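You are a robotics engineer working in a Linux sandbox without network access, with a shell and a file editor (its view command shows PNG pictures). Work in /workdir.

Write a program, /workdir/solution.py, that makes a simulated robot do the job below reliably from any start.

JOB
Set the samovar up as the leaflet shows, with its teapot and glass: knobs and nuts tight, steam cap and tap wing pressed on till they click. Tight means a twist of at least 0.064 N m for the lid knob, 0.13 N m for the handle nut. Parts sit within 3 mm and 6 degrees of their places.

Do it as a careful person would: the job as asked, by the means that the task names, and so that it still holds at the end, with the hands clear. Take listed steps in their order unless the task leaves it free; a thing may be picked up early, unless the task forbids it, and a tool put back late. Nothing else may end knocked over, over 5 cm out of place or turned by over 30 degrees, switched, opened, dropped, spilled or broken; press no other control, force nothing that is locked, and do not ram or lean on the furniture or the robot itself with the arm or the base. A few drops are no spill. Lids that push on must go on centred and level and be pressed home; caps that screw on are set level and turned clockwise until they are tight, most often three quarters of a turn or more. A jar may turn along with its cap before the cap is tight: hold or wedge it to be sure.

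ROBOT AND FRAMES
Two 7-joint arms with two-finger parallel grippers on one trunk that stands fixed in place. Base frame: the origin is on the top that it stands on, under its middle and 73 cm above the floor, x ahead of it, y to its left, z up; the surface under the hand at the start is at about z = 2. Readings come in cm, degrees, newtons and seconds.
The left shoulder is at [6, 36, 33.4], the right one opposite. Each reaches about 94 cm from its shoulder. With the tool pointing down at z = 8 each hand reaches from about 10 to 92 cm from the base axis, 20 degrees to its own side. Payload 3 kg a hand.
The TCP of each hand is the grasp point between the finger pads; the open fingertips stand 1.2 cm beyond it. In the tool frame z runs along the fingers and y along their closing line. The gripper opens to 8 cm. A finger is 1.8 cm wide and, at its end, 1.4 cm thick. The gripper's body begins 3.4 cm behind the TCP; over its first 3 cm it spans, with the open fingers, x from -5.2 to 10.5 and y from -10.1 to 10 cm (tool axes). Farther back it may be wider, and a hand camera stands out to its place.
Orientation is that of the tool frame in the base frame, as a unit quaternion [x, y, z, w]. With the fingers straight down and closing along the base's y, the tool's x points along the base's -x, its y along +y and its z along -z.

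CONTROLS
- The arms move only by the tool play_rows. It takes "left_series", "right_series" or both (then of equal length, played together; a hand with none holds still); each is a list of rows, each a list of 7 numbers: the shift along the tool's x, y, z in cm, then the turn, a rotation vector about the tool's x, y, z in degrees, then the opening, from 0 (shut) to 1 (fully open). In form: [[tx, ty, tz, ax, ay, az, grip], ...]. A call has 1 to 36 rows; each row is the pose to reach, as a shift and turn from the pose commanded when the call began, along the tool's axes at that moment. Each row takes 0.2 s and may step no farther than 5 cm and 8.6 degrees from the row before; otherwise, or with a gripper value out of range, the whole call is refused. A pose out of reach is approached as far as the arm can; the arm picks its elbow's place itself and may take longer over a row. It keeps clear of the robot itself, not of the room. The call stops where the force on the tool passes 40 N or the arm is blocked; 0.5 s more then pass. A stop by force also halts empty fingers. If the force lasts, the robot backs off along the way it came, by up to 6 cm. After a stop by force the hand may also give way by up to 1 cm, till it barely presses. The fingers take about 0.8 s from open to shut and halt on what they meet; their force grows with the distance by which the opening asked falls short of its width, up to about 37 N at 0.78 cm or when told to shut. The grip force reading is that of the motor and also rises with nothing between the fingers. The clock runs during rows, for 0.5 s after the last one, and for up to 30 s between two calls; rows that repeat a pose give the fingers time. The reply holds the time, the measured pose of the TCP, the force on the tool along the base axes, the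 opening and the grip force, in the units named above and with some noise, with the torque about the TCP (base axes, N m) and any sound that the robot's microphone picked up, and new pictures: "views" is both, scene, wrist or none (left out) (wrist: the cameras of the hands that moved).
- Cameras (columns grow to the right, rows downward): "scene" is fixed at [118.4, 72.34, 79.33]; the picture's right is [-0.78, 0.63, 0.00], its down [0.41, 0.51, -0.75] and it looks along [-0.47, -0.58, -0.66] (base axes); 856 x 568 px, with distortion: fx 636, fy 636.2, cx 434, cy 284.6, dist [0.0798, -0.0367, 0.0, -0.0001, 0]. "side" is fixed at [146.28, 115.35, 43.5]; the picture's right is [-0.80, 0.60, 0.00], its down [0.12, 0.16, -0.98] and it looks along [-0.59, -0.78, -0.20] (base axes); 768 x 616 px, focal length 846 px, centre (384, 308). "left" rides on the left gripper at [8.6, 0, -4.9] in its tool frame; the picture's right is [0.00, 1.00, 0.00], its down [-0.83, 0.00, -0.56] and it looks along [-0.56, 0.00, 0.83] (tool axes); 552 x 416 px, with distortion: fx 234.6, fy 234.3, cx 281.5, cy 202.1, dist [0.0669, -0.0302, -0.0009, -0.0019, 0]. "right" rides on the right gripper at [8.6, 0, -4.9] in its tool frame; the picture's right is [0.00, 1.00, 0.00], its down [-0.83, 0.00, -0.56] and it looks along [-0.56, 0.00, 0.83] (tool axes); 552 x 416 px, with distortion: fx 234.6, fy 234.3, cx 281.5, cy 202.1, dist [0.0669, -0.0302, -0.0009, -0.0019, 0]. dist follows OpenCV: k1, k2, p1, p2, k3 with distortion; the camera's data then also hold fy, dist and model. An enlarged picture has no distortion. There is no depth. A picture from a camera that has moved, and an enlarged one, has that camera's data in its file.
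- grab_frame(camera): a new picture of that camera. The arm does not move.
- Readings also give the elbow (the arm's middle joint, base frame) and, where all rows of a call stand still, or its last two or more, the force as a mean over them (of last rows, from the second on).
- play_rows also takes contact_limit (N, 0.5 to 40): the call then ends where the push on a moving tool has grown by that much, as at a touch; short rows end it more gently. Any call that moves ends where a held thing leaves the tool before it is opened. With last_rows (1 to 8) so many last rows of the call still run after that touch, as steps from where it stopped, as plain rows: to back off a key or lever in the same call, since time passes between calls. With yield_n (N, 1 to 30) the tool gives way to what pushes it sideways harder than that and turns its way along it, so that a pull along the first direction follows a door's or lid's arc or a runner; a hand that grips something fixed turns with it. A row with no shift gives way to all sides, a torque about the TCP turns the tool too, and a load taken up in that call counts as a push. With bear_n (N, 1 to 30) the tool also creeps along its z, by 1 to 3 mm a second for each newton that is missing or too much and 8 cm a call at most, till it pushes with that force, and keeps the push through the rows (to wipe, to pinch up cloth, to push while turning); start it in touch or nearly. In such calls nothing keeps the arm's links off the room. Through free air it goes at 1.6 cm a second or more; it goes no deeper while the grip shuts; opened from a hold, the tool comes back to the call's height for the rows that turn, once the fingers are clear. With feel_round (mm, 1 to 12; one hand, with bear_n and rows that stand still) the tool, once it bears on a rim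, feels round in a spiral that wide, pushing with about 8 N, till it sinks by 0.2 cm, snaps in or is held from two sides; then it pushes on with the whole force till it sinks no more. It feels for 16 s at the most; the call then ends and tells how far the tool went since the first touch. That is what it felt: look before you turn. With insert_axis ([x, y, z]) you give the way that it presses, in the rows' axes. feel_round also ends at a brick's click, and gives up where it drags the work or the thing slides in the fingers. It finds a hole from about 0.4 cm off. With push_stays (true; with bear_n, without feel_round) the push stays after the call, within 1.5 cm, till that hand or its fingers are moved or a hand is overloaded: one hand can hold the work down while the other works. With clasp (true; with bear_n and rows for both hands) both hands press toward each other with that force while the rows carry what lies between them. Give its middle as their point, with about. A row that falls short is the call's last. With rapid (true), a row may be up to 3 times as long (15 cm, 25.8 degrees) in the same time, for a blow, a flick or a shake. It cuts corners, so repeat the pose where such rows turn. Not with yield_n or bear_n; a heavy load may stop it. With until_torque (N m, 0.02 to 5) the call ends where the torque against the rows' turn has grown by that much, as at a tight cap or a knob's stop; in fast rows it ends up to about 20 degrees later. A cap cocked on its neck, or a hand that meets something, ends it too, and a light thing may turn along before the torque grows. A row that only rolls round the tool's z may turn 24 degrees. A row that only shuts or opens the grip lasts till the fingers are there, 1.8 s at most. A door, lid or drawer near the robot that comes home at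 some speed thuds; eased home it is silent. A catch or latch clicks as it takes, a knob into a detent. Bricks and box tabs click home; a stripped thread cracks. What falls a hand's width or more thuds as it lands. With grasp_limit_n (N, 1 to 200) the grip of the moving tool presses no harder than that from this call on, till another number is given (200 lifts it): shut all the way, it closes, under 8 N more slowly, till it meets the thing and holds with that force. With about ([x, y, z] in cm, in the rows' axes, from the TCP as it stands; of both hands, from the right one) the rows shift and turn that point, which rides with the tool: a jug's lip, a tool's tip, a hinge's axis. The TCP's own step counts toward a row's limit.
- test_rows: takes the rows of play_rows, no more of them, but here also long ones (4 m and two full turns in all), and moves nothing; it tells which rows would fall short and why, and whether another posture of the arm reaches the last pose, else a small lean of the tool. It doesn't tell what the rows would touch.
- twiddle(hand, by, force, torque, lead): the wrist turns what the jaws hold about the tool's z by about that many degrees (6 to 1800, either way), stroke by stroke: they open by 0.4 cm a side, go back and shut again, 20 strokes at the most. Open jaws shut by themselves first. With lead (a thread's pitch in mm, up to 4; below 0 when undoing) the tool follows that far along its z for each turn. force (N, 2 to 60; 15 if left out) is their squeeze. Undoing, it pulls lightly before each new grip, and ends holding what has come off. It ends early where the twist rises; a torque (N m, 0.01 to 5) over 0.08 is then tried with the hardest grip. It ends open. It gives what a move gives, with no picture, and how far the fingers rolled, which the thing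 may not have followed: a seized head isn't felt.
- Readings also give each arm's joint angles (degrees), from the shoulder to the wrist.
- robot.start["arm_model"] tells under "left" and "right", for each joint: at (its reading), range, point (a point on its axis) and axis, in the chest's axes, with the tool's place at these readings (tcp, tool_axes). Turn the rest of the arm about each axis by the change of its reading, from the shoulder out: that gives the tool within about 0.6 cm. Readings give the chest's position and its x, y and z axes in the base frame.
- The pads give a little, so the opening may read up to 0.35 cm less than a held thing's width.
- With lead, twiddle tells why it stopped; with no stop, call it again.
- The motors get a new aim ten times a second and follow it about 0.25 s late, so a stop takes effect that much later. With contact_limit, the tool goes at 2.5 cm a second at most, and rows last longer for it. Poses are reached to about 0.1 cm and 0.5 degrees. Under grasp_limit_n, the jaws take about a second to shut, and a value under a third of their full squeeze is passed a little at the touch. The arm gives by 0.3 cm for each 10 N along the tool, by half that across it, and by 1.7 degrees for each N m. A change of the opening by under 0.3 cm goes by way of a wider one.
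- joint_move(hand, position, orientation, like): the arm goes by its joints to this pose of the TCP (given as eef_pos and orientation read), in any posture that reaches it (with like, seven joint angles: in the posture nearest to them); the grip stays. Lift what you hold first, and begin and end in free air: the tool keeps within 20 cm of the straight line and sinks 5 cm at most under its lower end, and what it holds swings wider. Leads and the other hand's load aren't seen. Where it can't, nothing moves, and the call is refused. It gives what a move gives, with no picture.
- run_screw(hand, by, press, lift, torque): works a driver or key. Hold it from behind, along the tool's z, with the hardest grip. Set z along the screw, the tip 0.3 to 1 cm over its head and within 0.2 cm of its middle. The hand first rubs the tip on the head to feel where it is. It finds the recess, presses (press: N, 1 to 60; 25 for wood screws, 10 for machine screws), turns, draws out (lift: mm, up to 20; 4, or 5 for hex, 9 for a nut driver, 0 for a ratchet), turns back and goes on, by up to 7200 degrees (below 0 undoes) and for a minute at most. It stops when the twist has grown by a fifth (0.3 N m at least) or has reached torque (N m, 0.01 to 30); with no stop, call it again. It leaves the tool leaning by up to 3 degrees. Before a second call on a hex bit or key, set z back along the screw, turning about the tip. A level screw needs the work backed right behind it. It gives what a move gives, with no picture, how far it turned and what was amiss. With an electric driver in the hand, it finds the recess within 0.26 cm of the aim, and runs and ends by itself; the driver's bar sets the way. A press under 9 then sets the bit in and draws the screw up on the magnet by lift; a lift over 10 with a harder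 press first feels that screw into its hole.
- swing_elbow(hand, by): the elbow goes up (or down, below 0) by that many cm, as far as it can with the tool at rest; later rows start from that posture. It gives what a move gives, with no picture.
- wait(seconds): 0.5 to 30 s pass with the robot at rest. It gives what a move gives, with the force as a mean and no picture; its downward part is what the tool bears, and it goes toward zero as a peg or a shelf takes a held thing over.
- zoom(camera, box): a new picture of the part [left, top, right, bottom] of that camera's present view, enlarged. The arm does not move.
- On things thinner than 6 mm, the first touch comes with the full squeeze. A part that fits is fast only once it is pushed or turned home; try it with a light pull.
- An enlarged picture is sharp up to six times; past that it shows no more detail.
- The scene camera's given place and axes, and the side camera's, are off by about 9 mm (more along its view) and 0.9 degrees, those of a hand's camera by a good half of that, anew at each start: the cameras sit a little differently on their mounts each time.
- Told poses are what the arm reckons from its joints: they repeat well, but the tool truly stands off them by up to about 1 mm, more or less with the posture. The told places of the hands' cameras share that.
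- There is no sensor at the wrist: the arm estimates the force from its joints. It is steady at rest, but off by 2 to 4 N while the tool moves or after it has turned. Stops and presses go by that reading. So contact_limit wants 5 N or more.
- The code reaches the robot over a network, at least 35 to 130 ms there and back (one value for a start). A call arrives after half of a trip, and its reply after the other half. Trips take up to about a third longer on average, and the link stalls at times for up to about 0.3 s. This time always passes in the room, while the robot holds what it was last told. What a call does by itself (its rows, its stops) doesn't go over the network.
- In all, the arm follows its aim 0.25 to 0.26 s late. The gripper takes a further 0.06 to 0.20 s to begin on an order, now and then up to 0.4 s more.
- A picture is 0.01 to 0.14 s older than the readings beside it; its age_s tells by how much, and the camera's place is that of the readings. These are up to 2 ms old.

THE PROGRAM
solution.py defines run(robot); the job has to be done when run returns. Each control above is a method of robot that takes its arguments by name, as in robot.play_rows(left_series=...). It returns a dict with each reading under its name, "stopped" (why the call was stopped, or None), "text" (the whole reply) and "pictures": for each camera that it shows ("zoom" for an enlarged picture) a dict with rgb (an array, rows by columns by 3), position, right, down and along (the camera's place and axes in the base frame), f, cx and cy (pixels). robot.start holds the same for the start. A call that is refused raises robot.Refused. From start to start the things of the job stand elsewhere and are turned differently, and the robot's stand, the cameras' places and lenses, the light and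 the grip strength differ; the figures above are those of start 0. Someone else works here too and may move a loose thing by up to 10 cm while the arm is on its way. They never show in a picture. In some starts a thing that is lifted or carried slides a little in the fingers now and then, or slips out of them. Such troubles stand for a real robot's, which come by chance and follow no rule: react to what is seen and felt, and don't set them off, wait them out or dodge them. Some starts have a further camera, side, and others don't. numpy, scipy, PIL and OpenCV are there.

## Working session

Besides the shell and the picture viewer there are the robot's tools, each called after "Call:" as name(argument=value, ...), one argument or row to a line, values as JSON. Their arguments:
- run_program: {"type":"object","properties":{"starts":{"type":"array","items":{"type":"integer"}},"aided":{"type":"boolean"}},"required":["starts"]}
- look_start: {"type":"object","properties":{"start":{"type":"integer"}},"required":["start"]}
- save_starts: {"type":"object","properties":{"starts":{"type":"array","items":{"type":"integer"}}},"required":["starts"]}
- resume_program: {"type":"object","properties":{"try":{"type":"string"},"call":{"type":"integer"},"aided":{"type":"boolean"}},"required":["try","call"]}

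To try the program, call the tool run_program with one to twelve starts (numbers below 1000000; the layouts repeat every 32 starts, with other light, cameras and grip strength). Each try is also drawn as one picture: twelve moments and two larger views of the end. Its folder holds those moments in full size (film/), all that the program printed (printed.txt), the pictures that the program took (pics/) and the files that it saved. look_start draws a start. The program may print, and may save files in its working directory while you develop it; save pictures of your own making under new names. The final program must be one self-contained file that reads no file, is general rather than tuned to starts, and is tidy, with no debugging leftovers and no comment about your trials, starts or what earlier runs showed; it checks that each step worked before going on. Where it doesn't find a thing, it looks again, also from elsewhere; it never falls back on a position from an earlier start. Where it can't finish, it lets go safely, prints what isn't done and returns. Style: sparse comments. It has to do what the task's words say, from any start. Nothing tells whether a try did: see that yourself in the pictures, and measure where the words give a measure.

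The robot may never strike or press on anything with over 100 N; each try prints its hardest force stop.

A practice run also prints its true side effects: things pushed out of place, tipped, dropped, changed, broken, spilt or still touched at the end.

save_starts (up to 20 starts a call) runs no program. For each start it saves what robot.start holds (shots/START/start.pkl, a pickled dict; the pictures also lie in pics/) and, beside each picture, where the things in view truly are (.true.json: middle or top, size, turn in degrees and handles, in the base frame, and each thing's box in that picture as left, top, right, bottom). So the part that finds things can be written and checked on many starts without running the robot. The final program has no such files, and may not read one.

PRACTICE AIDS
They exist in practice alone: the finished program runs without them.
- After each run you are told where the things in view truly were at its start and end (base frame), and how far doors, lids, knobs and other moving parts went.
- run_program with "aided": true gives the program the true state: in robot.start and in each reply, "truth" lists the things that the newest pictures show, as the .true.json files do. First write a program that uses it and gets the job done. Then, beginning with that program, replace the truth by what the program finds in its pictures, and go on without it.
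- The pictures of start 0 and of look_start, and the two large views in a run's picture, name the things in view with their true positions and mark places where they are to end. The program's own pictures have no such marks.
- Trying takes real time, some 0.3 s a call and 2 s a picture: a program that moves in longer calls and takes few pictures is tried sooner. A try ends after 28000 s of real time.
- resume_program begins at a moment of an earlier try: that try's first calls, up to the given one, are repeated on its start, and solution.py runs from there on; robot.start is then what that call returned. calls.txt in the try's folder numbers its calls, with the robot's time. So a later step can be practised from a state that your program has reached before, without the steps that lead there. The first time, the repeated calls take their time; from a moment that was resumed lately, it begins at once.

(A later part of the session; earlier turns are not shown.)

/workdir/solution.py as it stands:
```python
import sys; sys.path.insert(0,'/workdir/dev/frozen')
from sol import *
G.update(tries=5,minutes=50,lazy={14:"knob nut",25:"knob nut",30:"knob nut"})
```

```bash
cd /workdir; cat src/k_*; cat dev/build.py; cat dev/mock.py
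```

```text
# ---------------------------------------------------------------- the job

class Job(Cell):
    def __init__(self, robot):
        super().__init__(robot)
        self.surveyed, self.failed, self.origin = False, None, None

    def mate(self, step):
        return self.scene.named(step.mate)[0]

    def seat(self, step):
        return pose(self.body.T[:3, :3], apply(self.mate(step).T, step.seat))

    def mouth(self, step):
        return apply(self.seat(step), step.mouth[0] * level(np.arange(0, 360, 30.0)) + UP * (step.mouth[1] + 0.15))

    def place(self, step):
        """Where the seat belongs, which is elsewhere only if the lid has turned."""
        return pose(self.body.T[:3, :3], self.mate(step).T[:3, 3]) @ pose(p=step.seat)

    def misfit(self, thing, step):
        """How far a thing is beside and above its place, and by how many degrees it leans or is turned."""
        T = inv(self.place(step)) @ thing.T
        turn = np.abs(wrap(heading(T[:3, 0]) - np.array(step.facings))).min() * bool(thing.shape.trim)
        return np.array([norm(T[:2, 3]), T[2, 3], np.hypot(thing.tilt, turn)])

    def on_post(self, T, step):
        offset = T[:3, 3] - self.seat(step)[:3, 3]
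        return PERCH[step.name] and norm(offset[:2]) < 0.45 and offset[2] < PERCH[step.name] + 0.25 and tilt(T) < 25

    def direct_plan(self, step):
        """A function that gives a planner's best way from a pose straight to the step's seat."""
        mouth = self.mouth(step)
        seats = shifted(self.seat(step), UP * LET_GO[step.name]) @ pose(rot("z", np.array(step.facings)))
        threaded = step.name in THREADS

        @remembered
        def extra(planner, arm, tool):
            hidden = 1 - self.in_sight(arm, shifted(tool, UP * (step.entry + 2)), mouth, planner.thing)
            return 1.5 * hidden + (max(300 / max(np.ptp(planner.swing(arm, tool)), 1) - 2.5, 0) if threaded else 0)

        def direct(planner, T):
            goals = [(0, goal) for goal in ([T] if threaded and self.on_post(T, step) else seats)]
            choices = grasps(step.name, T, [0] if threaded else range(-30, 31, 6), 1)
            return planner.best(T, choices, lambda grasp: goals, 14, extra)

        return direct

    def choose(self, step):
        """The next move for this step: its part to the seat or to a better spot, or another thing out of the way."""
        scene, direct = self.scene, self.direct_plan(step)
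        loose = [t for t in scene.things if t.loose]
        things = [t for t in loose if t.name == step.name]
        things = [t for t in things if self.misfit(t, step)[0] < 2] or things
        for ignored in ([], loose):
            planners = [Planner(scene, self.arms, t, *ignored) for t in things]
            plan = cheapest(p.towards(p.thing.T, direct, 0) for p in planners)
            if not plan or plan.cost > 6:
                plan = cheapest(p.towards(p.thing.T, direct) for p in planners)
            if plan:
                return self.clearing(plan) if ignored else plan
        raise Trouble(f"no hand can get the {step.name} to its place")

    def clearing(self, plan):
        """A plan that moves the loose thing which is most in the way of another plan."""
        def room(thing):
            obstacles = Obstacles(self.scene, thing.cloud)
            return min(min(obstacles.hand_gap(tool, hand_boxes(plan.grasp.opening, 6)), obstacles.arm_gap(plan.arm, plan.arm.chain.solve(tool)[0]))
                       for tool in np.array([plan.thing.T, plan.goal]) @ plan.grasp.tool)

        thing = min((t for t in self.scene.things if t.loose and t is not plan.thing), key=room)
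        move = Planner(self.scene, self.arms, thing).aside(thing.T, [thing.T] * 9)
        if not move:
            raise Trouble(f"the {thing.name} is in the way of the {plan.thing.name}")
        return move

    def measure(self, thing, views):
        """Fits a thing's pose to close views, also from higher up and upside down. Gives whether each view bears it out."""
        shape, others, spin = alone(thing.shape), self.scene.others(thing), 20 / thing.shape.radius * bool(thing.shape.trim)
        before = thing.T  #DBG
        fits = [fit(shape, T, views, freedom(0.15, [4, 4, spin], T[:3, :3]), 0.5, others)
                for T in (thing.T, shifted(thing.T, 0.5 * UP), thing.T @ thing.shape.flip)]
        evidence = [max(support - 0.25, 0) * sum(len(sight(view, thing.shape, T, others)[0]) for view in views) for T, support in fits]
        thing.T = fits[np.argmax(np.multiply(evidence, [1, 0.95, 0.85]))][0]
        raw = thing.tilt  #DBG
        self.scene.settle(thing)
        if thing.tilt < 0.1:
            thing.T, _ = fit(shape, thing.T, views, freedom([0.1, 0.1, 0.07], [0, 0, spin / 3]), 0.25, others, 2)
        supports = [fit(shape, thing.T, [view], freedom(0.02), 0.12, others, 1)[1] for view in views]
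        note("measure", thing.name, vec(inv(before) @ thing.T), "at", thing.T[:3, 3], "tilt", raw, "sup", np.array(supports), [int(e) for e in evidence], views=views, things=[thing])  #DBG
        thing.credit = float(min(filter(None, supports), default=0.0) > 0.27)
        return thing.credit > 0

    def measure_mate(self, step, views, thing):
        """Corrects the mate's pose. Gives False where the views should show it and do not."""
        mate = self.mate(step)
        free = freedom([0.15, 0.15, 0.08], [0, 0, 10 / mate.shape.radius * bool(mate.shape.trim)])
        T, support = fit(alone(mate.shape), mate.T, views, free, 0.5, self.scene.others(mate, thing))
        note("mate", mate.name, apply(T, step.seat) - apply(mate.T, step.seat), vec(inv(mate.T) @ T)[5], "sup", support, views=views, things=[Thing(mate.name, T)])  #DBG
        if support > 0.25:
            mate.T = shifted(T, UP * (mate.T[2, 3] - T[2, 3]))
        return not 0 < support <= 0.25

    def measure_hold(self, arm):
        """Corrects where the load sits in the fingers, across the camera's line of sight."""
        thing = arm.load
        thing.T = arm.tool @ arm.hold
        view = arm.view(thing.cloud, 0.6)
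        free = freedom([0.15, 0.05, 0.15], [1, 3, 2 * bool(thing.shape.trim)], arm.tool[:3, :3])
        T, support = fit(alone(thing.shape), thing.T, [view], free, 0.5, self.scene.others(thing))
        ray = unit(thing.middle - view.eye)
        slide = apply(T, thing.shape.middle) - thing.middle
        if norm(np.cross(slide, ray)) < 0.2:
            T = shifted(T, -ray * dot(slide, ray))
        note("hold", float(dot(slide, ray)), vec(inv(arm.tool) @ T @ inv(arm.hold)), "gap", arm.gap, "sup", support, views=[view], things=[Thing(thing.name, T)])  #DBG
        if support < 0.25:
            raise Trouble(f"the {thing.name} has shifted in the fingers")
        arm.hold = inv(arm.tool) @ T

    def take(self, plan):
        """Looks at the thing closely and grips it. Gives False where what it saw calls for another plan."""
        thing, arm, grasp = plan.thing, plan.arm, plan.grasp
        arm.opening = grasp.opening
        standoff = np.clip(2.5 - apply(inv(grasp.tool), thing.shape.cloud)[:, 2].min(), 4, 6)
        tool, axis = thing.T @ grasp.tool, thing.T[:3, 2]
        if not self.measure(thing, self.approach(arm, backed(tool, standoff), tool, thing.cloud, thing)):
            raise Trouble(f"the {thing.name} is not where it was")
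        planner, tool = Planner(self.scene, self.arms, thing), thing.T @ grasp.tool
        boxes = hand_boxes(grasp.opening - 0.3, standoff)
        sunk = max(0.07 - planner.obstacles.above_ground(tool, boxes), 0)
        tool = shifted(tool, UP * sunk)
        if sunk > 0.2 or angle(axis, thing.T[:3, 2]) > 15 or planner.obstacles.hand_gap(tool, boxes) < 0.05:
            note("replan", sunk)  #DBG
            return False
        arm.reach(backed(tool, standoff - 0.5))
        for _ in range(3):
            if not arm.move(tool, step=0.5, contact_limit=9)["stopped"]:
                break
        if norm(arm.tool[:3, 3] - tool[:3, 3]) > 0.3:
            raise Trouble(f"the fingers were held up on their way to the {thing.name}")
        arm.jaws(0, 20 if thing.name == "glass" else 200)
        note("took", vec(inv(tool) @ arm.tool), "sunk", sunk, "gap", arm.gap - grasp.width, "f", arm.force)  #DBG
        if not -0.45 < arm.gap - grasp.width < 0.25:
            raise Trouble(f"the fingers missed the {thing.name}")
        hold = inv(arm.tool) @ thing.T
        arm.load, arm.hold = thing, shifted(hold, [0, -apply(hold, grasp.tool[:3, 3])[1], 0])
        return True

    def lift(self, arm, height=1.5):
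        """Raises the load, unless a light pull shows it to be fast."""
        raised = shifted(arm.tool, height * UP)
        for _ in range(0 if arm.load.fast else 3):
            before = arm.tool[2, 3]
            stop = arm.move(raised, step=0.4, contact_limit=12)["stopped"]
            if not stop:
                return True
            note("lift stop", arm.tool[2, 3] - before, arm.force)  #DBG
            if arm.tool[2, 3] - before < 0.6:
                break
        return False

    def lower(self, arm, goal, beyond):
        """Lets the load down onto the goal till it bears. Gives how far above the goal it stays."""
        for _ in range(4):
            before = arm.tool[2, 3]
            stop = arm.move(shifted(goal, -beyond * UP) @ inv(arm.hold), step=0.2, contact_limit=6)["stopped"]
            note("lower", vec(inv(goal) @ arm.tool @ arm.hold), "f", arm.force, "gap", arm.gap, bool(stop))  #DBG
            above = (arm.tool @ arm.hold)[2, 3] - goal[2, 3]
            if not stop or above < 0.1 or before - arm.tool[2, 3] < 0.1:
                break
        return above

    def let_go(self, arm, rise=4.0):
        arm.load.T, arm.load = arm.tool @ arm.hold, None
        if arm.opening == 0:
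            arm.jaws(arm.gap + 0.9)
        arm.reach(shifted(arm.tool, rise * UP), step=1.5)

    def set_down(self, arm, goal):
        thing = arm.load
        self.go(arm, shifted(goal, 2 * UP) @ inv(arm.hold))
        arm.reach(shifted(goal, 0.9 * UP) @ inv(arm.hold))
        self.lower(arm, goal, 0.15)
        self.let_go(arm)
        self.scene.drop(thing)

    def insert(self, arm, step, spin):
        """Brings the load over its mate, measures both and lets it down onto its seat."""
        thing, slack = arm.load, max(PERCH[step.name] + 0.22, min(step.entry / 2, 0.5))
        for trial in range(3):
            work = self.seat(step) @ spin @ inv(arm.hold)
            if not self.measure_mate(step, self.approach(arm, shifted(work, UP * (step.entry + 2)), work, self.mouth(step)), thing):
                raise Moved(f"the {step.mate} is not where it was")
            self.measure_hold(arm)
            goal = shifted(self.seat(step) @ spin, UP * LET_GO[step.name])
            for height in (1.2, 0.5):
                arm.reach(shifted(self.seat(step) @ spin, UP * (step.entry + height)) @ inv(arm.hold))
            above = self.lower(arm, goal, 0 if LET_GO[step.name] else 0.35)
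            if above > max(slack, step.entry - 0.5 - LET_GO[step.name]):
                down = (arm.tool[:3, :3].T @ -UP).round(4).tolist()
                arm.play([arm.tool] * 2, bear_n=8, feel_round=3, insert_axis=down)
                above = self.lower(arm, pose(goal[:3, :3], (*(arm.tool @ arm.hold)[:2, 3], goal[2, 3])), 0 if LET_GO[step.name] else 0.35)
            if above < slack or not self.lift(arm, step.entry + 1.5 - above):
                return
        raise Trouble(f"the {step.name} does not go onto the {step.mate}")

    def press(self, arm):
        for force in (15, 22, 30):
            if not arm.load.fast:
                arm.move(shifted(arm.tool, -1.3 * UP), step=0.1, contact_limit=force)
                note("press", force, arm.tool[:3, 3], arm.force)  #DBG

    def tighten(self, arm, step):
        """Runs the load down its thread, stroke by stroke within the hand's room, and turns on till the twist is felt."""
        thing, (pitch, length, twist) = arm.load, THREADS[step.name]
        home = shifted(arm.tool, -UP * pitch * max(length - thing.screwed, 0) / 360)
        low, high = Planner(self.scene, self.arms, thing).swing(arm, home)
        high = min(high, max(low + 160, 80))
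        low, room, arm.opening = max(low, high - 160), high, 2.7
        if step.name in G["lazy"]: arm.stroke(room, arm.tool); return True  #DBG
        limit = max(thing.screwed, length) + 500
        while thing.screwed < limit and high - low > 10:
            turn = np.clip(length - 40 - thing.screwed, 0, room)
            thing.screwed += turn
            if room > 10 and not turn:
                reply = arm.call("twiddle", hand=arm.hand, by=room, force=250 * twist, torque=twist, lead=10 * pitch)
                thing.screwed += max(reply.get("fingers rolled", 0), 10)
                note("tighten", low, high, thing.screwed, reply["stopped"], reply.get("strokes"), arm.force)  #DBG
                if reply["stopped"]:
                    return "torque asked for" in reply["stopped"]
            arm.stroke(turn, backed(home, pitch * max(length - thing.screwed, 0) / 360) @ pose(rot("z", low)))
            room = high - low
        return False

    def verify(self, arm, thing, step):
        """Whether the part is seen in its place."""
        thing.T = pose(align(thing.T[:3, 2], UP) @ thing.T[:3, :3], (*thing.T[:2, 3], self.seat(step)[2, 3]))
        views = [arm.view(thing.cloud, 1.2)]
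        self.go(arm, self.vantage(arm, arm.tool, thing.cloud[::40], thing))
        views.append(arm.view(thing.cloud, 1.2))
        if not self.measure(thing, views):
            thing.credit = float(thing.fast)
            raise Trouble(f"the {step.name} is not seen on the {step.mate}")
        if step.mate == "lid" or self.misfit(thing, step)[0] > 0.2:
            self.measure_mate(step, views, None)
        misfit = self.misfit(thing, step)
        if step.name in G["lazy"]: misfit[1] -= PERCH[step.name]  #DBG
        note("VERIFY", step.name, misfit)  #DBG
        if (np.abs(misfit) > [0.27, 0.27, 4.5]).any():
            return False
        thing.T = shifted(thing.T, -misfit[1] * UP)
        return True

    def fit_part(self, plan, step):
        arm, thing = plan.arm, plan.thing
        spin = pose(self.seat(step)[:3, :3].T @ plan.goal[:3, :3])
        if not (thing.fast or self.on_post(thing.T, step)) and self.lift(arm):
            self.insert(arm, step, spin)
        elif step.mate == "lid":
            arm.move(shifted(arm.tool, (self.place(step) - thing.T)[:3, 3] * [1, 1, 0]), step=0.2)
        elif thing.shape.trim:
            arm.move(pose(plan.goal[:3, :3], thing.T[:3, 3]) @ inv(arm.hold))
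        if step.name in CLICKING:
            self.press(arm)
        elif step.name in THREADS and not thing.fast:
            thing.fast = self.tighten(arm, step)
        self.let_go(arm)
        thing.fitted = self.verify(arm, thing, step) and (thing.fast or not PERCH[step.name])

    def free_hand(self, arm):
        """Puts down whatever the hand still holds, and lifts the hand clear."""
        if arm.load and arm.opening == 0 and self.lift(arm):
            arm.load.T, tool = arm.tool @ arm.hold, inv(arm.hold)
            grasp = Grasp(tool, arm.gap + 0.1, np.degrees(np.arctan2(tool[2, 0], -tool[2, 2])), 0)
            planner = Planner(self.scene, self.arms, arm.load)
            _, goal = planner.delivery(arm, grasp, planner.rests)
            self.set_down(arm, self.origin if goal is None else goal)
        elif arm.load:
            self.let_go(arm)
        else:
            arm.jaws(min(arm.gap + 0.9, 8))
            arm.move(backed(arm.tool, 4), step=1.5)

    def prepare(self):
        for arm in self.arms:
            if not arm.calibrate():
                self.park(arm)
                arm.calibrate()

    def regain(self, step):
        """Frees the hand and looks again after a failed move, and makes sure that the step's part is known."""
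        if self.failed:
            self.free_hand(self.failed.arm)
            self.look_around(self.failed.thing.middle, 15)
            self.surveyed &= not self.scene.lacks(self.failed.thing.name)
            self.failed = None
        while not (self.surveyed and any(t.loose for t in self.scene.named(step.name))):
            if self.sweeps > 6:
                raise Trouble(f"the {step.name} was not found")
            self.survey()
            self.surveyed = self.sweeps > 1 or not any(map(self.scene.lacks, SHAPES))

    def carry_out(self, plan, step):
        """Gives whether the step's part is now in its place."""
        self.failed, self.origin = plan, plan.thing.T
        dbg_plan(plan)  #DBG
        poses = [(plan.arm.hand, T @ plan.grasp.tool) for T in (plan.thing.T, plan.goal)]
        self.scene.mishaps.append(poses[0])
        if self.take(plan):
            self.scene.mishaps[-1] = poses[1]
            if plan.final:
                self.fit_part(plan, step)
            else:
                self.lift(plan.arm)
                self.set_down(plan.arm, plan.goal)
            if plan.thing.fitted or not plan.final:
                self.scene.mishaps.pop()
        self.failed = None
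        return plan.thing.fitted

    def install(self, step):
        for _ in range(14):
            if _ >= G["tries"]: raise Trouble("debug limit")  #DBG
            try:
                self.regain(step)
                dbg_step(self, step)  #DBG
                if self.carry_out(self.choose(step), step):
                    return
            except Trouble as trouble:
                print(f"{trouble}; looking again")
                self.surveyed &= bool(self.failed) and not isinstance(trouble, Moved)
        raise Trouble(f"the {step.name} could not be fitted")


def run(robot):
    cv2.setNumThreads(1)
    job, left = Job(robot), list(STEPS)
    job, left = dbg_start(robot, job, left)  #DBG
    try:
        if not job.sweeps:  #DBG
            job.prepare()
        while left:
            job.install(left[0])
            left.pop(0)
    except Trouble as trouble:
        print(f"Stopped: {trouble}. Not done: {', '.join(step.name for step in left)}.")
    for arm in sorted(job.arms, key=lambda arm: not arm.load):
        with contextlib.suppress(Trouble):
            if arm.load:
                job.free_hand(arm)
            job.park(arm)
    dbg_end(job)  #DBG
import glob,re,sys
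def raw(): return '\n\n'.join(open(f).read() for f in sorted(glob.glob('/workdir/src/*.py')))
def source(): return raw()+'\n\n'+open('/workdir/dev/hooks.py').read()
def final():
    s=raw().replace('        if not job.sweeps:  #DBG\n    ','')
    return ''.join(l for l in s.splitlines(True) if not l.rstrip().endswith('#DBG'))
if __name__=='__main__':
    if sys.argv[1:]==['final']: open('/workdir/solution.py','w').write(final())
    else:
        open('/workdir/dev/frozen/sol.py','w').write(source())
        open('/workdir/solution.py','w').write("import sys; sys.path.insert(0,'/workdir/dev/frozen')\nfrom sol import *\nG.update(%s)\n"%','.join(sys.argv[1:]))
# kinematic stand-in: runs the job on saved scenes and reports the least clearances
from p1 import *
import dbg
class Mock:
    Refused=KeyError
    def __init__(s,J): s.J=J; s.t=0; s.T={a.hand:a.tool for a in J.arms}; s.q={a.hand:a.joints for a in J.arms}; s.gap={h:8. for h in HANDS}; s.w=0; s.bad={}; s.n=0; s.jm=0; s.pressed=False
    def arm(s,h): return s.J.arms[HANDS.index(h)]
    def reply(s,h,**k):
        s.n+=1; T=s.arm(h).chain.tool(s.q[h]); s.t+=.5
        return {h+'_eef_pos':T[:3,3],h+'_orientation':Rotation.from_matrix(T[:3,:3]).as_quat(),h+'_finger_gap':s.gap[h],h+'_joint angles':s.q[h],'stopped':None,'clock':s.t,**k}
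    def flag(s,k,v): s.bad[s.step+':'+k]=round(float(min(v,s.bad.get(s.step+':'+k,9))),2)
    def check(s,h,Q,free):
        a=s.arm(h); O=s.J.scene.obstacles(a.load); g=O.arm_gap(a,Q).min()
        if g<.3: s.flag('arm',g)
        o=s.arm(HANDS[h=='right']); c,r=o.chain.spheres(s.q[o.hand]); g=(norm(a.chain.spheres(Q)[0][:,:,None]-c)-r).min()-5.7
        if g<3: s.flag('other',g)
        for T in a.chain.tool(Q):
            g=min(O.hand_gap(T,hand_boxes(s.gap[h]+.1)),O.above_ground(T,hand_boxes(s.gap[h]))+.2)
            if g<=0 and len(Q)>1 and free: s.flag('hand',g)
        s.rel=False
    def play_rows(s,contact_limit=None,**k):
        h='left' if 'left_series' in k else 'right'; rows=np.array(k[h+'_series']); a=s.arm(h); T=np.array([s.T[h]@delta(r[:6]) for r in rows])
        d=inv(np.r_[[s.T[h]],T[:-1]])@T; assert len(rows)<=36 and norm(d[:,:3,3]).max()<5 and ((norm(rotvec(d[:,:3,:3]))<8.6)|(norm(rotvec(d[:,:3,:3]))<24)&(norm(d[:,:3,3])<.01)).all()
        s.gap[h]=rows[-1,6]*8 or s.w; Q=a.chain.follow(s.q[h],T); s.check(h,Q,(contact_limit or 0)<14 and not s.pressed); s.pressed=(contact_limit or 0)>14 or s.pressed and len(rows)==1; s.q[h]=Q[-1]; s.T[h]=T[-1]; s.t+=.2*len(rows)
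        m=norm(a.chain.tool(Q)[:,:3,3]-T[:,:3,3]).max()
        if m>.7: s.flag('miss',-m)
        return s.reply(h,heard='snap' if (contact_limit or 0)>14 else None)
    def joint_move(s,hand,position,orientation,like):
        s.T[hand]=pose(Rotation.from_quat(orientation).as_matrix(),position); s.q[hand]=s.arm(hand).chain.follow(np.array(like),np.array([s.T[hand]]*3))[-1]; s.jm+=1; s.check(hand,s.q[hand][None],True); return s.reply(hand)
    def twiddle(s,hand,**k): return s.reply(hand,stopped='torque asked for',**{'fingers rolled':30})
    def wait(s,seconds): return {}
def play(J,tag):
    M=Mock(J); J.surveyed=True; J.sweeps=7; M.step='start'; M.rel=False; out=[]; T0=time.time()
    for a in J.arms: a.robot=M
    dbg.dbg_call=lambda *a:None; Arm.view=lambda *a,**k:None; Job.measure=lambda *a,**k:True; Job.measure_mate=lambda *a:True; Job.measure_hold=lambda *a:None
    Job.look_around=Job.survey=lambda *a:out.append('LOOK'); Job.inspect=lambda *a:[]
    def lower(self,arm,goal,beyond): arm.move(goal@inv(arm.hold),step=.5); return 0.
    Job.lower=lower
    def plan(p):
        M.w=p.grasp.width; M.step=p.thing.name; dt=time.time()-M.t0
        if not p.final or p.cost>6 or dt>8: out.append('%s%s %s%.0f p%d%s'%(p.thing.name,'' if p.final else '(%d>%d)'%(p.thing.tilt,tilt(p.goal)+.5),p.arm.hand[0],p.cost,p.grasp.pitch,' %ds'%dt if dt>8 else ''))
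        M.t0=time.time()
    def pr(*a):
        if 'no hand' in a[0] or 'in the way' in a[0]: raise Trouble('')
        out.append(a[0][:-15])
    dbg.dbg_plan=plan; dbg._print=pr
    dbg.note=lambda *a,**k:out.append('%s %s'%(a[0],np.round(a[1],1))) if a[0] in('route fault','draw') else None
    M.t0=time.time()
    try: getattr(J,'arrange',int)()
    except Trouble as e: out.append('FAIL %s'%e)
    for step in STEPS:
        M.t0=time.time(); ts=[t for t in J.scene.named(step.name) if t.loose]
        if not ts: out.append('NO '+step.name); continue
        try: J.install(step)
        except Trouble as e:
            out.append('FAIL %s %s %ds'%(step.name,[(*t.middle.round(1).tolist()[:2],int(t.tilt)) for t in ts],time.time()-M.t0)); t=ts[0]; t.T=J.seat(step)@pose(rot('z',step.facings[0])); t.fitted=True
    print(tag,'%ds'%(time.time()-T0),'sim %d calls %d jm %d:'%(M.t,M.n,M.jm),'; '.join(out),M.bad or '',flush=True)
import builtins; print=builtins.print
if __name__=='__main__':
    for s in map(int,sys.argv[1:]): play(job_of(s),s)
```

```bash
cd /workdir/dev; cat r1.py p1.py dbg.py hooks.py; python build.py tries=6 minutes=55 'lazy="knob nut"'; cat ../solution.py
```

```text
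from p1 import *
import builtins; print=builtins.print
def tscene(s):
    if glob.glob('scene%d.pkl'%s) or glob.glob('/workdir/runs/*_start%d/state0.pkl'%s): return job_of(s)
    r=FakeRobot(); r.start=start(s); J=Job(r); S=J.scene; S.things=scene_of(0).things[:2]
    for q in truth(s):
        n=NAMES[q['name']]; R=rot('z',q['yaw']-90*(n in('body','lid'))); c=np.array(q['centre'])-R@[5*(n=='body')+1.05*(n=='holder'),0,0]
        S.things.append(Thing(n,pose(R,(c[0],c[1],2)))); 
        if n!='body': S.things[-1].T[2,3]=S.ground(S.things[-1].cloud).max()
    S.wall=-66; return J
if __name__=='__main__':
  for s in map(int,sys.argv[1:]):
    J=tscene(s); b=J.body; O=Obstacles(J.scene,b.cloud); out=[]
    for t in J.scene.things:
        if not t.loose or t.middle[0]<76 or abs(t.middle[1]-b.T[1,3])>22: continue
        res=[]
        for offs in ([0],[-1.5,1.5],[-2.8,2.8]):
            best=(-9,)
            for a in J.arms:
                P=grid(range(0,360,5),np.arange(-75,76,5),offs); w,h,d=HOLDS[t.name][0]; c=apply(t.T,UP*h)
                T=pose(rot('z',P[:,0])@DOWN@rot('y',P[:,1]),c)@pose(p=np.c_[0*P[:,2],P[:,2]*(w<3.5),0*P[:,2]-d[-1]]); ok=O.above_ground(T,hand_boxes(3))>0; T=T[ok]; P=P[ok]
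                q,cost=a.chain.postures(T,2.); i,j=np.nonzero(np.isfinite(cost))
                if len(i):
                    g=O.arm_gap(a,q[i,j]); k=g.argmax(); best=max(best,(round(g[k],1),a.hand[0],int(P[i[k],1])))
            res.append('%s'%' '.join(map(str,best)))
            if best[0]>3: break
        if len(res)>1: out.append('%s(%.1f,%.1f) %s'%(t.name,*t.middle[:2],' | '.join(res)))
    print(s,'body',b.T[:2,3].round(1),int(heading(b.T[:3,0])),'; '.join(out),flush=True)
# mock planning over saved scenes
from lv import *
def job_of(s):
    r=FakeRobot(); r.start=start(s); J=Job(r)
    if not os.path.exists('scene%d.pkl'%s):
        d=[d for d in sorted(glob.glob('/workdir/runs/*/state0.pkl')) if int(d.split('start')[1].split('/')[0])%32==s][0]
        pickle.dump([(t.name,t.T) for t in state(d[:-11],0).scene.things],open('scene%d.pkl'%s,'wb'))
    J.scene=scene_of(s); J.scene.wall=J.scene.things[0].T[1,3]-32.3; return J
if __name__=='__main__':
  for s in map(int,sys.argv[1:]):
    J=job_of(s); out=[]; T0=time.time()
    for step in STEPS:
        if not any(t.loose for t in J.scene.named(step.name)): out.append('NO '+step.name); continue
        for k in range(5):
            t0=time.time()
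            try: p=J.choose(step); final=p.final
            except Trouble as e: out.append('FAIL %s %s %ds'%(e,[(t.middle.round(1).tolist(),int(t.tilt)) for t in J.scene.named(step.name) if t.loose],time.time()-t0)); t=[t for t in J.scene.named(step.name) if t.loose][0]; t.T=J.seat(step)@pose(rot('z',step.facings[0])); t.fitted=True; break
            dt=time.time()-t0
            if not final or p.cost>5 or dt>5: out.append('%s%s %s%.1f p%d%s'%(p.thing.name,'' if final else ' STAGE(%d>%d)'%(p.thing.tilt,angle(p.goal[:3,2],UP)+.5),p.arm.hand[0],p.cost,p.grasp.pitch,' %ds'%dt if dt>5 else ''))
            p.thing.T=shifted(p.goal,-UP*LET_GO[step.name]*final)
            if final: p.thing.fitted=True; break
            J.scene.drop(p.thing)
        else: out.append('LOOP'); t=[t for t in J.scene.named(step.name) if t.loose][0]; t.T=J.seat(step)@pose(rot('z',step.facings[0])); t.fitted=True
    print(s,'%ds'%(time.time()-T0),'; '.join(out),flush=True)
import os; os.environ['OMP_NUM_THREADS']=os.environ['OPENBLAS_NUM_THREADS']='1'
import sys,pickle,glob,time; sys.path.insert(0,'/workdir/dev')
import build; exec(compile(build.source(),'/workdir/dev/sol.py','exec')); open('/workdir/dev/sol.py','w').write(build.source())
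from mont import mont
from truth import truth,start
np.set_printoptions(precision=3,suppress=True,linewidth=170)
def draw(view,things,k=2,spacing=4,crop=None,gamma=.7):
    im=cv2.resize((255*(view.rgb[...,::-1]/255.)**gamma).astype(np.uint8),None,fx=k,fy=k,interpolation=cv2.INTER_CUBIC)
    U=[]
    for m in things:
        P,D=sight(view,*m,[o for o in things if o is not m],spacing)
        uv=(view.project(P)+.5)*k-.5; U.append(uv)
        for u in uv: cv2.circle(im,(int(u[0]*16),int(u[1]*16)),10,(0,255,0),-1,cv2.LINE_AA,4)
    if crop is not None and len(U[0]):
        a=np.maximum(U[0].min(0)-crop,0).astype(int); b=(U[0].max(0)+crop).astype(int); im=im[a[1]:b[1],a[0]:b[0]]
    return im
def delta(v): return pose(Rotation.from_rotvec(v[3:],degrees=True).as_matrix(),v[:3])
def vec(T): return np.r_[T[:3,3],rotvec(T[:3,:3])]
def plane(v,O,ex,ez,xr,zr,ppc,grid=True):
    from prof import rect
    R=v.camera; p=dict(rgb=v.rgb,position=v.eye,right=R[:3,0],down=R[:3,1],along=R[:3,2],f=v.f,cx=v.centre[0],cy=v.centre[1])
    return rect(p,np.array(O,float),np.array(ex,float),np.array(ez,float),xr,zr,ppc,grid)
def logview(p):
    v=View(p,p['camera']); v.fingers=[(FINGER,f) for f in p['fingers']]; v.things=[(SHAPES[n],T) for n,T in p['things']]; v.tag=p['tag']+' '+' '.join(n for n,T in p['things']); return v
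def loadlog(run): return pickle.load(open(glob.glob('/workdir/runs/%03d_*/log.pkl'%int(run))[0],'rb'))
_lv=logview
def logview(p):
    if 'png' in p: p=dict(p,rgb=cv2.imdecode(p['png'],1))
    return _lv(p)
def survey(s): return pickle.load(open([f for f in sorted(glob.glob('/workdir/runs/*_start%d/log.pkl'%s)) if 14<=int(f.split('/')[-2][:3])<=18][-1],'rb'))
def bgr(v,g=.8): return (255*(v.rgb[...,::-1]/255.)**g).astype(np.uint8)
SV=[2,3,4,7,9,10,15,16,22,24,27,29]
def sweep_views(s,tags=('sweep',)): return [logview(p) for p in survey(s) if p['tag'] in tags]
cv2.setNumThreads(1)
NAMES={'fire tube':'tube','glass holder':'holder','handle grip':'grip','handle nut':'nut','lid knob':'knob','samovar body':'body','samovar crown':'crown','samovar lid':'lid','small teapot':'teapot','small teapot lid':'potlid','tap spindle':'spindle','tea strainer':'strainer','waisted tea glass':'glass'}
def true_near(s,t):
    m=apply(t.T,t.shape.middle+np.array([{'body':5,'holder':1.05}.get(t.name,0),0,0]))
    q=min(truth(s%32),key=lambda q:norm(q['centre']-m)); return NAMES[q['name']],norm(q['centre']-m),q
def scene_of(s):
    S=Scene(); S.things=[Thing(*t) for t in pickle.load(open('/workdir/dev/scene%d.pkl'%s,'rb'))]; return S
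G['quiet']=True
class FakeRobot:
    Refused=KeyError
def state(d,k):
    G['robot']=FakeRobot(); return _U(open('%s/state%d.pkl'%(d,k),'rb')).load()[0]
# debugging hooks, appended to the source in practice builds
import os,pickle,time,sys
np.set_printoptions(precision=2,suppress=True,linewidth=200); cv2.setNumThreads(1)
G=dict(calls=0,views=0,clock=0,job=None,quiet=False,stop=None,resume=None,lazy="",only={},tries=5,minutes=22,t0=time.time())
def vec(T): return np.r_[T[:3,3],rotvec(T[:3,:3])]
def _f(a): return '%.2f'%a if isinstance(a,float) else '['+' '.join('%.2f'%x for x in a)+']' if isinstance(a,np.ndarray) else str(a)
def note(*a,views=(),things=()):
    if G['quiet']: return
    open('log.txt','a').write('%d|%d '%(G['calls'],G['clock'])+' '.join(map(_f,a))+(' v%s'%','.join(str(v.index) for v in views) if views else '')+'\n')
    for v in views: pickle.dump(('things',v.index,[(t.name,t.T) for t in things]),open('views.pkl','ab'))
def dbg_view(v):
    v.index=G['views']; G['views']+=1; j=G['job']
    pickle.dump(('view',v.index,dict(png=cv2.imencode('.jpg',v.rgb,[1,97])[1],f=v.f,cx=v.centre[0]+.5,cy=v.centre[1]+.5,camera=v.camera,tool=v.tool,hand=v.arm.hand,fingers=[f[1] for f in v.fingers[:2]],tag=str(v.index),things=[],call=G['calls'],
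        scene=[(t.name,v.tool@v.arm.hold if t is v.arm.load else t.T) for t in j.scene.things])),open('views.pkl','ab'))
def dbg_call(arm,control,args,r):
    G['calls']+=1; G['clock']=r.get('clock',G['clock']); st=r.get('stopped')
    open('joints.txt','a').write(' '.join(map(str,[G['calls'],int(arm.side),G['clock'],*arm.read('joint angles'),*arm.read('elbow'),*arm.force,arm.gap]))+'\n')
    if time.time()-G['t0']>60*G['minutes']: raise SystemExit('watchdog')
    if r.get('heard') or (st and 'as much as was asked' not in st) or 'feel_round' in args:
        x=' '.join(l for l in r['text'].split('\n') if not l.startswith(('clock','left_','right_','chest','right joints','left joints','stops so')))
        note('  !',control,arm.tool[:3,3],x[:260] if 'feel_round' in args else '%s %s %s'%(r.get('heard'),st,r.get('fingers rolled','')))
def dbg_scene(job,old):
    note('SCENE',', '.join('%s %d (%.0f,%.0f)%s'%(t.name,100*t.credit,*t.middle[:2],' t%d'%t.tilt if t.tilt>1 else '') for t in job.scene.things if not getattr(t,'told',0)),'LACKS',[n for g in BY_SIZE for n in g if job.scene.lacks(n)],'cpu',time.process_time())
    for t in job.scene.things: t.told=1
def dbg_plan(p):
    final=p.final
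    note('PLAN',p.thing.name,'seat' if final else 'stage '+_f(p.goal[:3,3])+' t%d'%angle(p.goal[:3,2],UP),p.arm.hand,'cost',p.cost,'pitch',int(p.grasp.pitch),'w',p.grasp.width,'yaw',int(attitude(p.arm,p.thing.T@p.grasp.tool)[3]),int(attitude(p.arm,p.goal@p.grasp.tool)[3]),'cpu',int(time.process_time()))
class _P(pickle.Pickler):
    def persistent_id(s,o): return 'robot' if o is G['robot'] else next((n for n in SHAPES if SHAPES[n] is o),None) if isinstance(o,Shape) else None
class _U(pickle.Unpickler):
    def persistent_load(s,n): return G['robot'] if n=='robot' else SHAPES[n]
    def find_class(s,m,n): return globals()[n] if m in('sol','dbg') else super().find_class(m,n)
def dbg_start(robot,job,left):
    G['robot']=robot
    if robot.start['clock']>0:
        job,n,G['calls']=_U(open(G['resume'],'rb')).load(); left=STEPS[-n:]
        for a in job.arms: a.readings.update(robot.start)
    s=int(os.getcwd().split('start')[-1].split('_')[0])
    if isinstance(G['lazy'],dict): G['lazy']=G['lazy'].get(s,'')
    if s in G['only']: left=[STEPS[k] for k in G['only'][s]]
    G['job']=job; return job,left
def dbg_step(job,step):
    k=[s is step for s in STEPS].index(True)
    if G.get('k')==k or G['quiet']: return
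    G['k']=k; job.arms[0].call('wait',seconds=.5); note('==== STEP',k,step.name)
    _P(open('state%d.pkl'%k,'wb')).dump((job,len(STEPS)-k,G['calls']))
    if G['stop'] is not None and k>=G['stop'] or os.path.exists('STOP') or os.path.exists('/workdir/STOP'): raise SystemExit('stop')
def dbg_end(job): note('END cpu',time.process_time())
_print=print
def print(*a,**k):
    if G['job']: note('PRINT',*a)
    _print(*a,**k)
import sys; sys.path.insert(0,'/workdir/dev/frozen')
from sol import *
G.update(tries=6,minutes=55,lazy="knob nut")
```

Call:
run_program(
  starts=[3,9,29],
)

```text
start 3: the program ran to its end; ended at 358 s after 268 calls; force stops 0; side effects: samovar knob1 is still touched; picture: runs/027_start3/film.png
truly, at the start (base frame, cm): samovar body middle [66.8, 4.4, 10.4], turned 90.0 degrees; fire tube middle [81.5, -33.5, 10.3], turned -167.0 degrees; samovar lid middle [56.3, -22.7, 4.2], turned -43.0 degrees; handle grip middle [87.3, -20.4, 3.0], turned -81.0 degrees; handle grip middle [78.5, -26.1, 4.8], turned 46.0 degrees; samovar crown middle [46.9, 27.5, 3.9], turned -80.0 degrees; tap spindle middle [50.0, 12.5, 4.1], turned -120.0 degrees; small teapot middle [61.1, 39.3, 6.3], turned 180.0 degrees; tea strainer middle [79.5, 32.7, 5.0], turned 55.0 degrees; small teapot lid middle [84.5, 18.3, 3.6], turned -5.0 degrees; glass holder middle [74.4, 54.6, 3.8], turned 31.0 degrees; waisted tea glass middle [80.2, 43.1, 6.4], turned -76.0 degrees; lid knob middle [81.6, -17.0, 4.0], turned 116.0 degrees; handle nut middle [71.6, -26.5, 3.7], turned 125.0 degrees; lid knob middle [86.5, -0.4, 3.2], turned -11.0 degrees; handle nut middle [74.9, -41.1, 2.9], turned 45.0 degrees
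truly, at the end (base frame, cm): samovar body middle [66.8, 4.4, 10.4], turned 90.0 degrees; fire tube middle [61.8, 4.5, 15.3], turned -167.0 degrees; samovar lid middle [61.9, 4.4, 19.2], turned 90.0 degrees; handle grip middle [87.3, -20.4, 3.0], turned -81.0 degrees; handle grip middle [78.5, -26.1, 4.8], turned 46.0 degrees; samovar crown middle [46.9, 27.5, 3.9], turned -80.0 degrees; tap spindle middle [50.0, 12.5, 4.1], turned -120.0 degrees; small teapot middle [61.1, 39.3, 6.3], turned 180.0 degrees; tea strainer middle [79.5, 32.7, 5.0], turned 55.0 degrees; small teapot lid middle [84.5, 18.3, 3.6], turned -5.0 degrees; glass holder middle [74.4, 54.6, 3.8], turned 31.0 degrees; waisted tea glass middle [80.2, 43.1, 6.4], turned -76.0 degrees; lid knob middle [61.8, -0.2, 20.4], turned -19.0 degrees; handle nut middle [71.6, -26.5, 3.7], turned 125.0 degrees; lid knob middle [84.1, -2.0, 16.1], turned -31.0 degrees; handle nut middle [74.9, -41.1, 2.9], turned 45.0 degrees
the lid slipped out of the fingers; looking again
joint_move was refused: it found no way there; nothing moved; looking again
joint_move was refused: it found no way there; nothing moved; looking again
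joint_move was refused: it found no way there; nothing moved; looking again
joint_move was refused: it found no way there; nothing moved; looking again
joint_move was refused: it found no way there; nothing moved; looking again
joint_move was refused: it found no way there; nothing moved; looking again
Stopped: debug limit. Not done: knob, grip, grip, nut, nut, spindle, wing, crown, teapot, strainer, potlid, holder, glass.

start 9: the program ran to its end; ended at 1012 s after 674 calls; force stops 0; side effects: none; picture: runs/027_start9/film.png
truly, at the start (base frame, cm): samovar body middle [68.3, 8.6, 10.4], turned -180.0 degrees; fire tube middle [72.5, -44.1, 3.9], turned 180.0 degrees; samovar lid middle [52.9, -24.0, 4.1], turned 103.0 degrees; handle grip middle [84.7, -14.7, 4.8], turned -180.0 degrees; handle grip middle [77.1, -7.9, 4.0], turned 19.0 degrees; samovar crown middle [49.0, 5.7, 3.9], turned 131.0 degrees; tap spindle middle [48.0, 35.9, 4.1], turned 37.0 degrees; small teapot middle [61.1, 39.3, 6.3], turned 180.0 degrees; tea strainer middle [50.4, 18.5, 4.2], turned 37.0 degrees; small teapot lid middle [75.9, 36.8, 4.4], turned 167.0 degrees; glass holder middle [85.5, 29.5, 4.6], turned 64.0 degrees; waisted tea glass middle [85.5, 47.4, 5.6], turned 71.0 degrees; lid knob middle [77.6, -29.3, 4.0], turned -10.0 degrees; handle nut middle [69.6, -17.1, 3.7], turned 49.0 degrees; lid knob middle [63.5, -8.9, 3.2], turned -23.0 degrees; handle nut middle [49.3, -11.8, 2.9], turned 108.0 degrees
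truly, at the end (base frame, cm): samovar body middle [68.2, 8.7, 10.4], turned 180.0 degrees; fire tube middle [68.3, 3.7, 15.3], turned -176.0 degrees; samovar lid middle [68.2, 3.8, 19.2], turned 178.0 degrees; handle grip middle [58.1, 3.6, 15.8], turned -161.0 degrees; handle grip middle [78.4, 3.7, 15.8], turned -83.0 degrees; samovar crown middle [68.3, 3.8, 23.3], turned 131.0 degrees; tap spindle middle [68.3, 13.7, 11.8], turned 96.0 degrees; small teapot middle [68.3, 3.8, 28.1], turned 180.0 degrees; tea strainer middle [68.3, 3.8, 29.8], turned 37.0 degrees; small teapot lid middle [68.3, 3.8, 32.9], turned 167.0 degrees; glass holder middle [61.4, 17.7, 4.4], turned -178.0 degrees; waisted tea glass middle [62.4, 17.7, 6.7], turned 41.0 degrees; lid knob middle [72.8, 3.6, 20.4], turned -5.0 degrees; handle nut middle [58.0, 3.7, 19.3], turned 62.0 degrees; lid knob middle [63.6, 3.9, 20.4], turned -109.0 degrees; handle nut middle [78.4, 3.6, 19.3], turned 93.0 degrees
the right arm was held up; looking again

start 29: the program ran to its end; ended at 933 s after 634 calls; force stops 0; side effects: none; picture: runs/027_start29/film.png
truly, at the start (base frame, cm): samovar body middle [62.4, 5.4, 10.4], turned 91.0 degrees; fire tube middle [82.9, -8.7, 9.5], turned 47.0 degrees; samovar lid middle [52.5, -17.9, 4.0], turned -78.0 degrees; handle grip middle [63.4, -23.0, 4.8], turned -7.0 degrees; handle grip middle [67.0, -9.7, 4.0], turned 166.0 degrees; samovar crown middle [58.5, 31.1, 4.7], turned 75.0 degrees; tap spindle middle [72.8, 22.8, 4.1], turned -124.0 degrees; small teapot middle [67.9, 38.4, 6.3], turned 92.0 degrees; tea strainer middle [47.3, 34.4, 4.2], turned -144.0 degrees; small teapot lid middle [79.9, 30.3, 4.4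], turned 1.0 degrees; glass holder middle [81.0, 10.0, 3.8], turned -147.0 degrees; waisted tea glass middle [84.5, 19.1, 3.9], turned -1.0 degrees; lid knob middle [81.7, -25.9, 4.0], turned 8.0 degrees; handle nut middle [84.2, -0.3, 2.9], turned -159.0 degrees; lid knob middle [81.5, -22.2, 4.0], turned 31.0 degrees; handle nut middle [72.9, -34.0, 3.7], turned -161.0 degrees
truly, at the end (base frame, cm): samovar body middle [62.4, 5.4, 10.4], turned 91.0 degrees; fire tube middle [57.4, 5.3, 15.3], turned 47.0 degrees; samovar lid middle [57.3, 5.3, 19.2], turned 91.0 degrees; handle grip middle [57.5, -4.8, 15.8], turned -36.0 degrees; handle grip middle [57.3, 15.5, 15.8], turned -73.0 degrees; samovar crown middle [57.4, 5.3, 23.3], turned 76.0 degrees; tap spindle middle [67.4, 5.4, 11.8], turned -113.0 degrees; small teapot middle [57.4, 5.2, 28.1], turned 91.0 degrees; tea strainer middle [57.3, 5.2, 29.8], turned -144.0 degrees; small teapot lid middle [57.3, 5.2, 32.9], turned 2.0 degrees; glass holder middle [71.3, 12.5, 4.4], turned 89.0 degrees; waisted tea glass middle [71.4, 11.5, 6.7], turned 47.0 degrees; lid knob middle [57.3, 0.7, 20.4], turned 3.0 degrees; handle nut middle [57.2, 15.5, 19.3], turned -24.0 degrees; lid knob middle [57.2, 9.9, 20.4], turned -64.0 degrees; handle nut middle [57.6, -4.9, 19.3], turned 83.0 degrees
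the holder is not where it was; looking again
```

```bash
cd /workdir; dev/lg 3 | tail -42 | cut -c1-200; echo; dev/lg 9 | grep -E "PRINT|stage|fault|short|replan" | cut -c1-200;  echo; dev/lg 29 | grep -E -A3 "PRINT|stage|fault|short|replan" | cut -c1-200; tail -12 runs/027_start3/joints.txt | awk '{printf "%s %s %.0f:",$1,$2,$3; for(i=4;i<=10;i++) printf " %.0f",$i; print ""}'; tail -12 runs/027_start3/calls.txt | cut -c1-330
```

```text
135|190 mate tube [0.01 0 0.04] 0 sup 0.81 v55,56
136|190 hold 0.02 [0.01 0 0.01 0.19 -0.14 0.24] gap 4.80 sup 0.53 v57
139|198 lower [0.02 -0.03 0.04 0.07 -0.02 -0.15] f [-0.60 -0.80 -0.90] gap 4.80 True
144|203 measure lid [0.01 -0.01 -0.01 0 0 0.08] at [61.82 4.43 17.74] tilt 0.37 sup [0.52 0.48] [267, 173, 0] v58,59
144|203 VERIFY lid [0.05 -0.01 0.07]
145|204 ==== STEP 2 cap
145|204 PLAN cap seat right cost 5.90 pitch -30 w 1.70 yaw 19 149 cpu 43
154|217 measure cap [-0.09 -0.03 0.04 0 0 0] at [89.05 -11.33 2.04] tilt 0.13 sup [0.63 0.69] [165, 164, 78] v60,61
157|223 took [-0.04 -0.01 0.01 -0.14 0.07 0] sunk 0 gap -0.16 f [-0.60 -0.80 -0.20]
166|237 mate lid [-0.02 0 0.06] -0.56 sup 0.55 v62,63
167|237 hold 0.10 [-0.02 0 -0.01 -0.08 0.69 0] gap 1.54 sup 0.68 v64
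170|242 lower [-0.07 0 0.21 0.32 0.25 0.23] f [0.70 0.60 0.90] gap 1.54 True
171|243 lower [-0.05 -0.02 0.21 0.08 0.05 -0.34] f [-0.30 -0.80 0.50] gap 1.54 True
172|246   ! play_rows [66.75 4.13 20.86] snap  9 (right hand): touch
172|246 press 15 [66.75 4.13 20.86] [0.20 0.20 0.60]
177|250 measure cap [0.02 0.01 0.12 0 0 0] at [66.28 4.39 19.07] tilt 0.80 sup [0.68 0.68] [226, 226, 116] v65,66
177|250 mate lid [0.07 -0.02 0.06] 0.20 sup 0.61 v65,66
177|250 VERIFY cap [0.04 0.12 0]
178|251 ==== STEP 3 knob
178|251 PLAN knob seat right cost 2.95 pitch 0 w 1.90 yaw 190 109 cpu 46
182|257 measure knob [-0.01 0.04 0.05 0 0 0] at [81.55 -17.04 2.85] tilt 0.74 sup [0.64 0.64] [201, 200, 0] v67,68
185|263 took [-0.01 -0.01 0.09 -0.14 0.33 0.02] sunk 0 gap -0.14 f [-0.10 -0.10 0]
190|270 mate lid [0.02 0.04 0.03] 0.35 sup 0.59 v69,70
191|270 hold 0.04 [0.01 0 -0.01 -0.02 -0.66 0] gap 1.76 sup 0.62 v71
194|275 lower [0.06 -0.03 0.33 0.19 -0.05 0.03] f [2.40 -0.80 2.60] gap 1.76 True
195|277 lower [0.06 -0.04 0.33 0.19 -0.05 0.03] f [-0.50 -0.40 0.10] gap 1.76 True
200|283 measure knob [-0.03 -0.06 0.35 0 0 0] at [61.82 -0.21 19.30] tilt 1.04 sup [0.65 0.71] [190, 190, 0] v72,73
200|283 mate lid [0.01 -0.08 0.03] 0 sup 0.58 v72,73
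200|283 VERIFY knob [0.04 0.07 0]
201|284 ==== STEP 4 knob
201|284 PLAN knob stage [66.00 -17.99 2.80] t0 right cost 11.15 pitch 52 w 1.90 yaw 240 -90 cpu 50
210|301 measure knob [-0.09 0.02 -0.04 0 0 0] at [86.48 -0.37 1.96] tilt 0.45 sup [0.68 0.71] [226, 224, 35] v74,75
213|307 took [-0.01 -0.07 0.01 -0.11 -0.06 -0.38] sunk 0 gap -0.14 f [0.10 0.80 -0.90]
214|308 route fault 0.47
221|317 PRINT joint_move was refused: it found no way there; nothing moved; looking again
229|325 PRINT joint_move was refused: it found no way there; nothing moved; looking again
237|333 PRINT joint_move was refused: it found no way there; nothing moved; looking again
239|336 PRINT joint_move was refused: it found no way there; nothing moved; looking again
247|344 PRINT joint_move was refused: it found no way there; nothing moved; looking again
253|350 PRINT joint_move was refused: it found no way there; nothing moved; looking again
253|350 PRINT Stopped: debug limit. Not done: knob, grip, grip, nut, nut, spindle, wing, crown, teapot, strainer, potlid, holder, glass.
261|358 END cpu 53.25

70|85 PLAN tube stage [66.00 -23.56 2.80] t0 right cost 5.07 pitch -60 w 3.80 yaw 90 135 cpu 50
246|363 short [0.35 -0.56 -0.10 0.13 -0.08 0.02] [22.70 69.40 22.10 25.50 -21.20 80.80 2.00]
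247|364 short [0.39 -0.15 -0.08 0.16 -0.20 0.02] [24.80 71.40 17.90 21.20 -17.30 82.30 1.10]
248|365 PRINT the right arm was held up; looking again
560|835 PLAN holder stage [62.00 32.44 2.80] t0 left cost 4.13 pitch 15 w 4.20 yaw -177 -180 cpu 124

271|377 PLAN nut stage [64.00 -17.72 2.80] t0 right cost 8.73 pitch 45 w 1.86 yaw 210 -45 cpu 66
280|390 measure nut [-0.08 0 -0.02 0 0 0] at [84.17 -0.39 1.98] tilt 0.22 sup [0.70 0.76] [245, 243, 160] v96,97
283|395 took [-0.03 0.02 -0.04 0.15 -0.47 -0.38] sunk 0.04 gap -0.05 f [1.60 -0.30 -1.50]
284|396 route fault 0.17
290|411 lower [-0.01 -0.04 -0.02 -0.48 0.01 0.12] f [-1.20 0.50 3.60] gap 1.81 False
292|414 PLAN nut seat right cost 1.16 pitch 0 w 1.86 yaw -4 30 cpu 68
296|419 measure nut [0.05 0.01 0.04 0 0 0] at [64.01 -17.68 2.84] tilt 0.31 sup [0.71 0.63] [195, 195, 123] v98,99
--
473|658 PLAN holder stage [62.00 32.28 2.80] t0 left cost 10.01 pitch -22 w 4.20 yaw -87 -135 cpu 95
481|674 measure holder [0.03 -0.03 0.03 0 0 0.23] at [81.94 10.55 2.03] tilt 0.56 sup [0.52 0.05] [40, 5, 0] v147,148
481|674 PRINT the holder is not where it was; looking again
502|714 SCENE holder 69 (85,1) LACKS [] cpu 98.46
502|714 PLAN holder stage [61.00 -21.72 2.80] t0 right cost 12.39 pitch 52 w 4.20 yaw -116 -90 cpu 106
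514|741 measure holder [0.05 0.06 -0.01 0 0 -0.62] at [85.00 1.33 1.99] tilt 0.10 sup [0.53 0.49] [262, 261, 153] v153,154
517|747 took [-0.02 0.03 -0.03 -0.06 0 -0.14] sunk 0 gap 0.05 f [0.50 -0.40 -0.20]
525|761 lower [-0.05 -0.01 0.01 0.05 -0.24 0.65] f [1.10 0.50 1.80] gap 4.25 True
--
560|818 PLAN glass stage [69.00 40.03 3.16] t12 left cost 14.89 pitch 75 w 3.55 yaw 89 90 cpu 117
569|835 measure glass [-0.01 0.03 -0.18 0.13 0.04 0] at [84.69 22.74 3.78] tilt 86.74 sup [0.50 0.67] [172, 170, 44] v162,163
572|840 took [-0.04 0.02 -0.05 -0.06 0.27 -0.13] sunk 0 gap -0.08 f [-0.30 0.40 1.90]
579|852 lower [0.01 -0.03 -0.08 -0.10 -0.17 0.14] f [-0.80 -0.30 3.20] gap 3.47 False
250 -1 348: 36 59 -26 68 92 45 119
251 -1 349: 36 59 -26 68 92 45 119
252 -1 349: 36 59 -26 68 92 45 119
253 -1 350: 36 59 -26 68 92 45 119
254 -1 352: 36 58 -26 68 92 45 119
255 -1 353: 36 58 -26 68 92 45 119
256 -1 354: 32 57 -19 68 87 42 119
257 -1 355: 32 57 -19 68 87 42 119
258 -1 356: 32 57 -19 68 87 42 119
259 -1 356: 32 57 -19 68 87 42 119
260 -1 357: 32 57 -19 68 87 42 119
261 -1 358: 32 57 -19 68 87 42 119
250 347.9 s joint_move
251 348.6 s joint_move
252 349.4 s joint_move
253 350.2 s joint_move
254 351.6 s play_rows
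255 353.0 s play_rows
256 354.0 s joint_move
257 354.8 s joint_move
258 355.6 s joint_move
259 356.4 s joint_move
260 357.2 s joint_move
261 358.0 s joint_move
```

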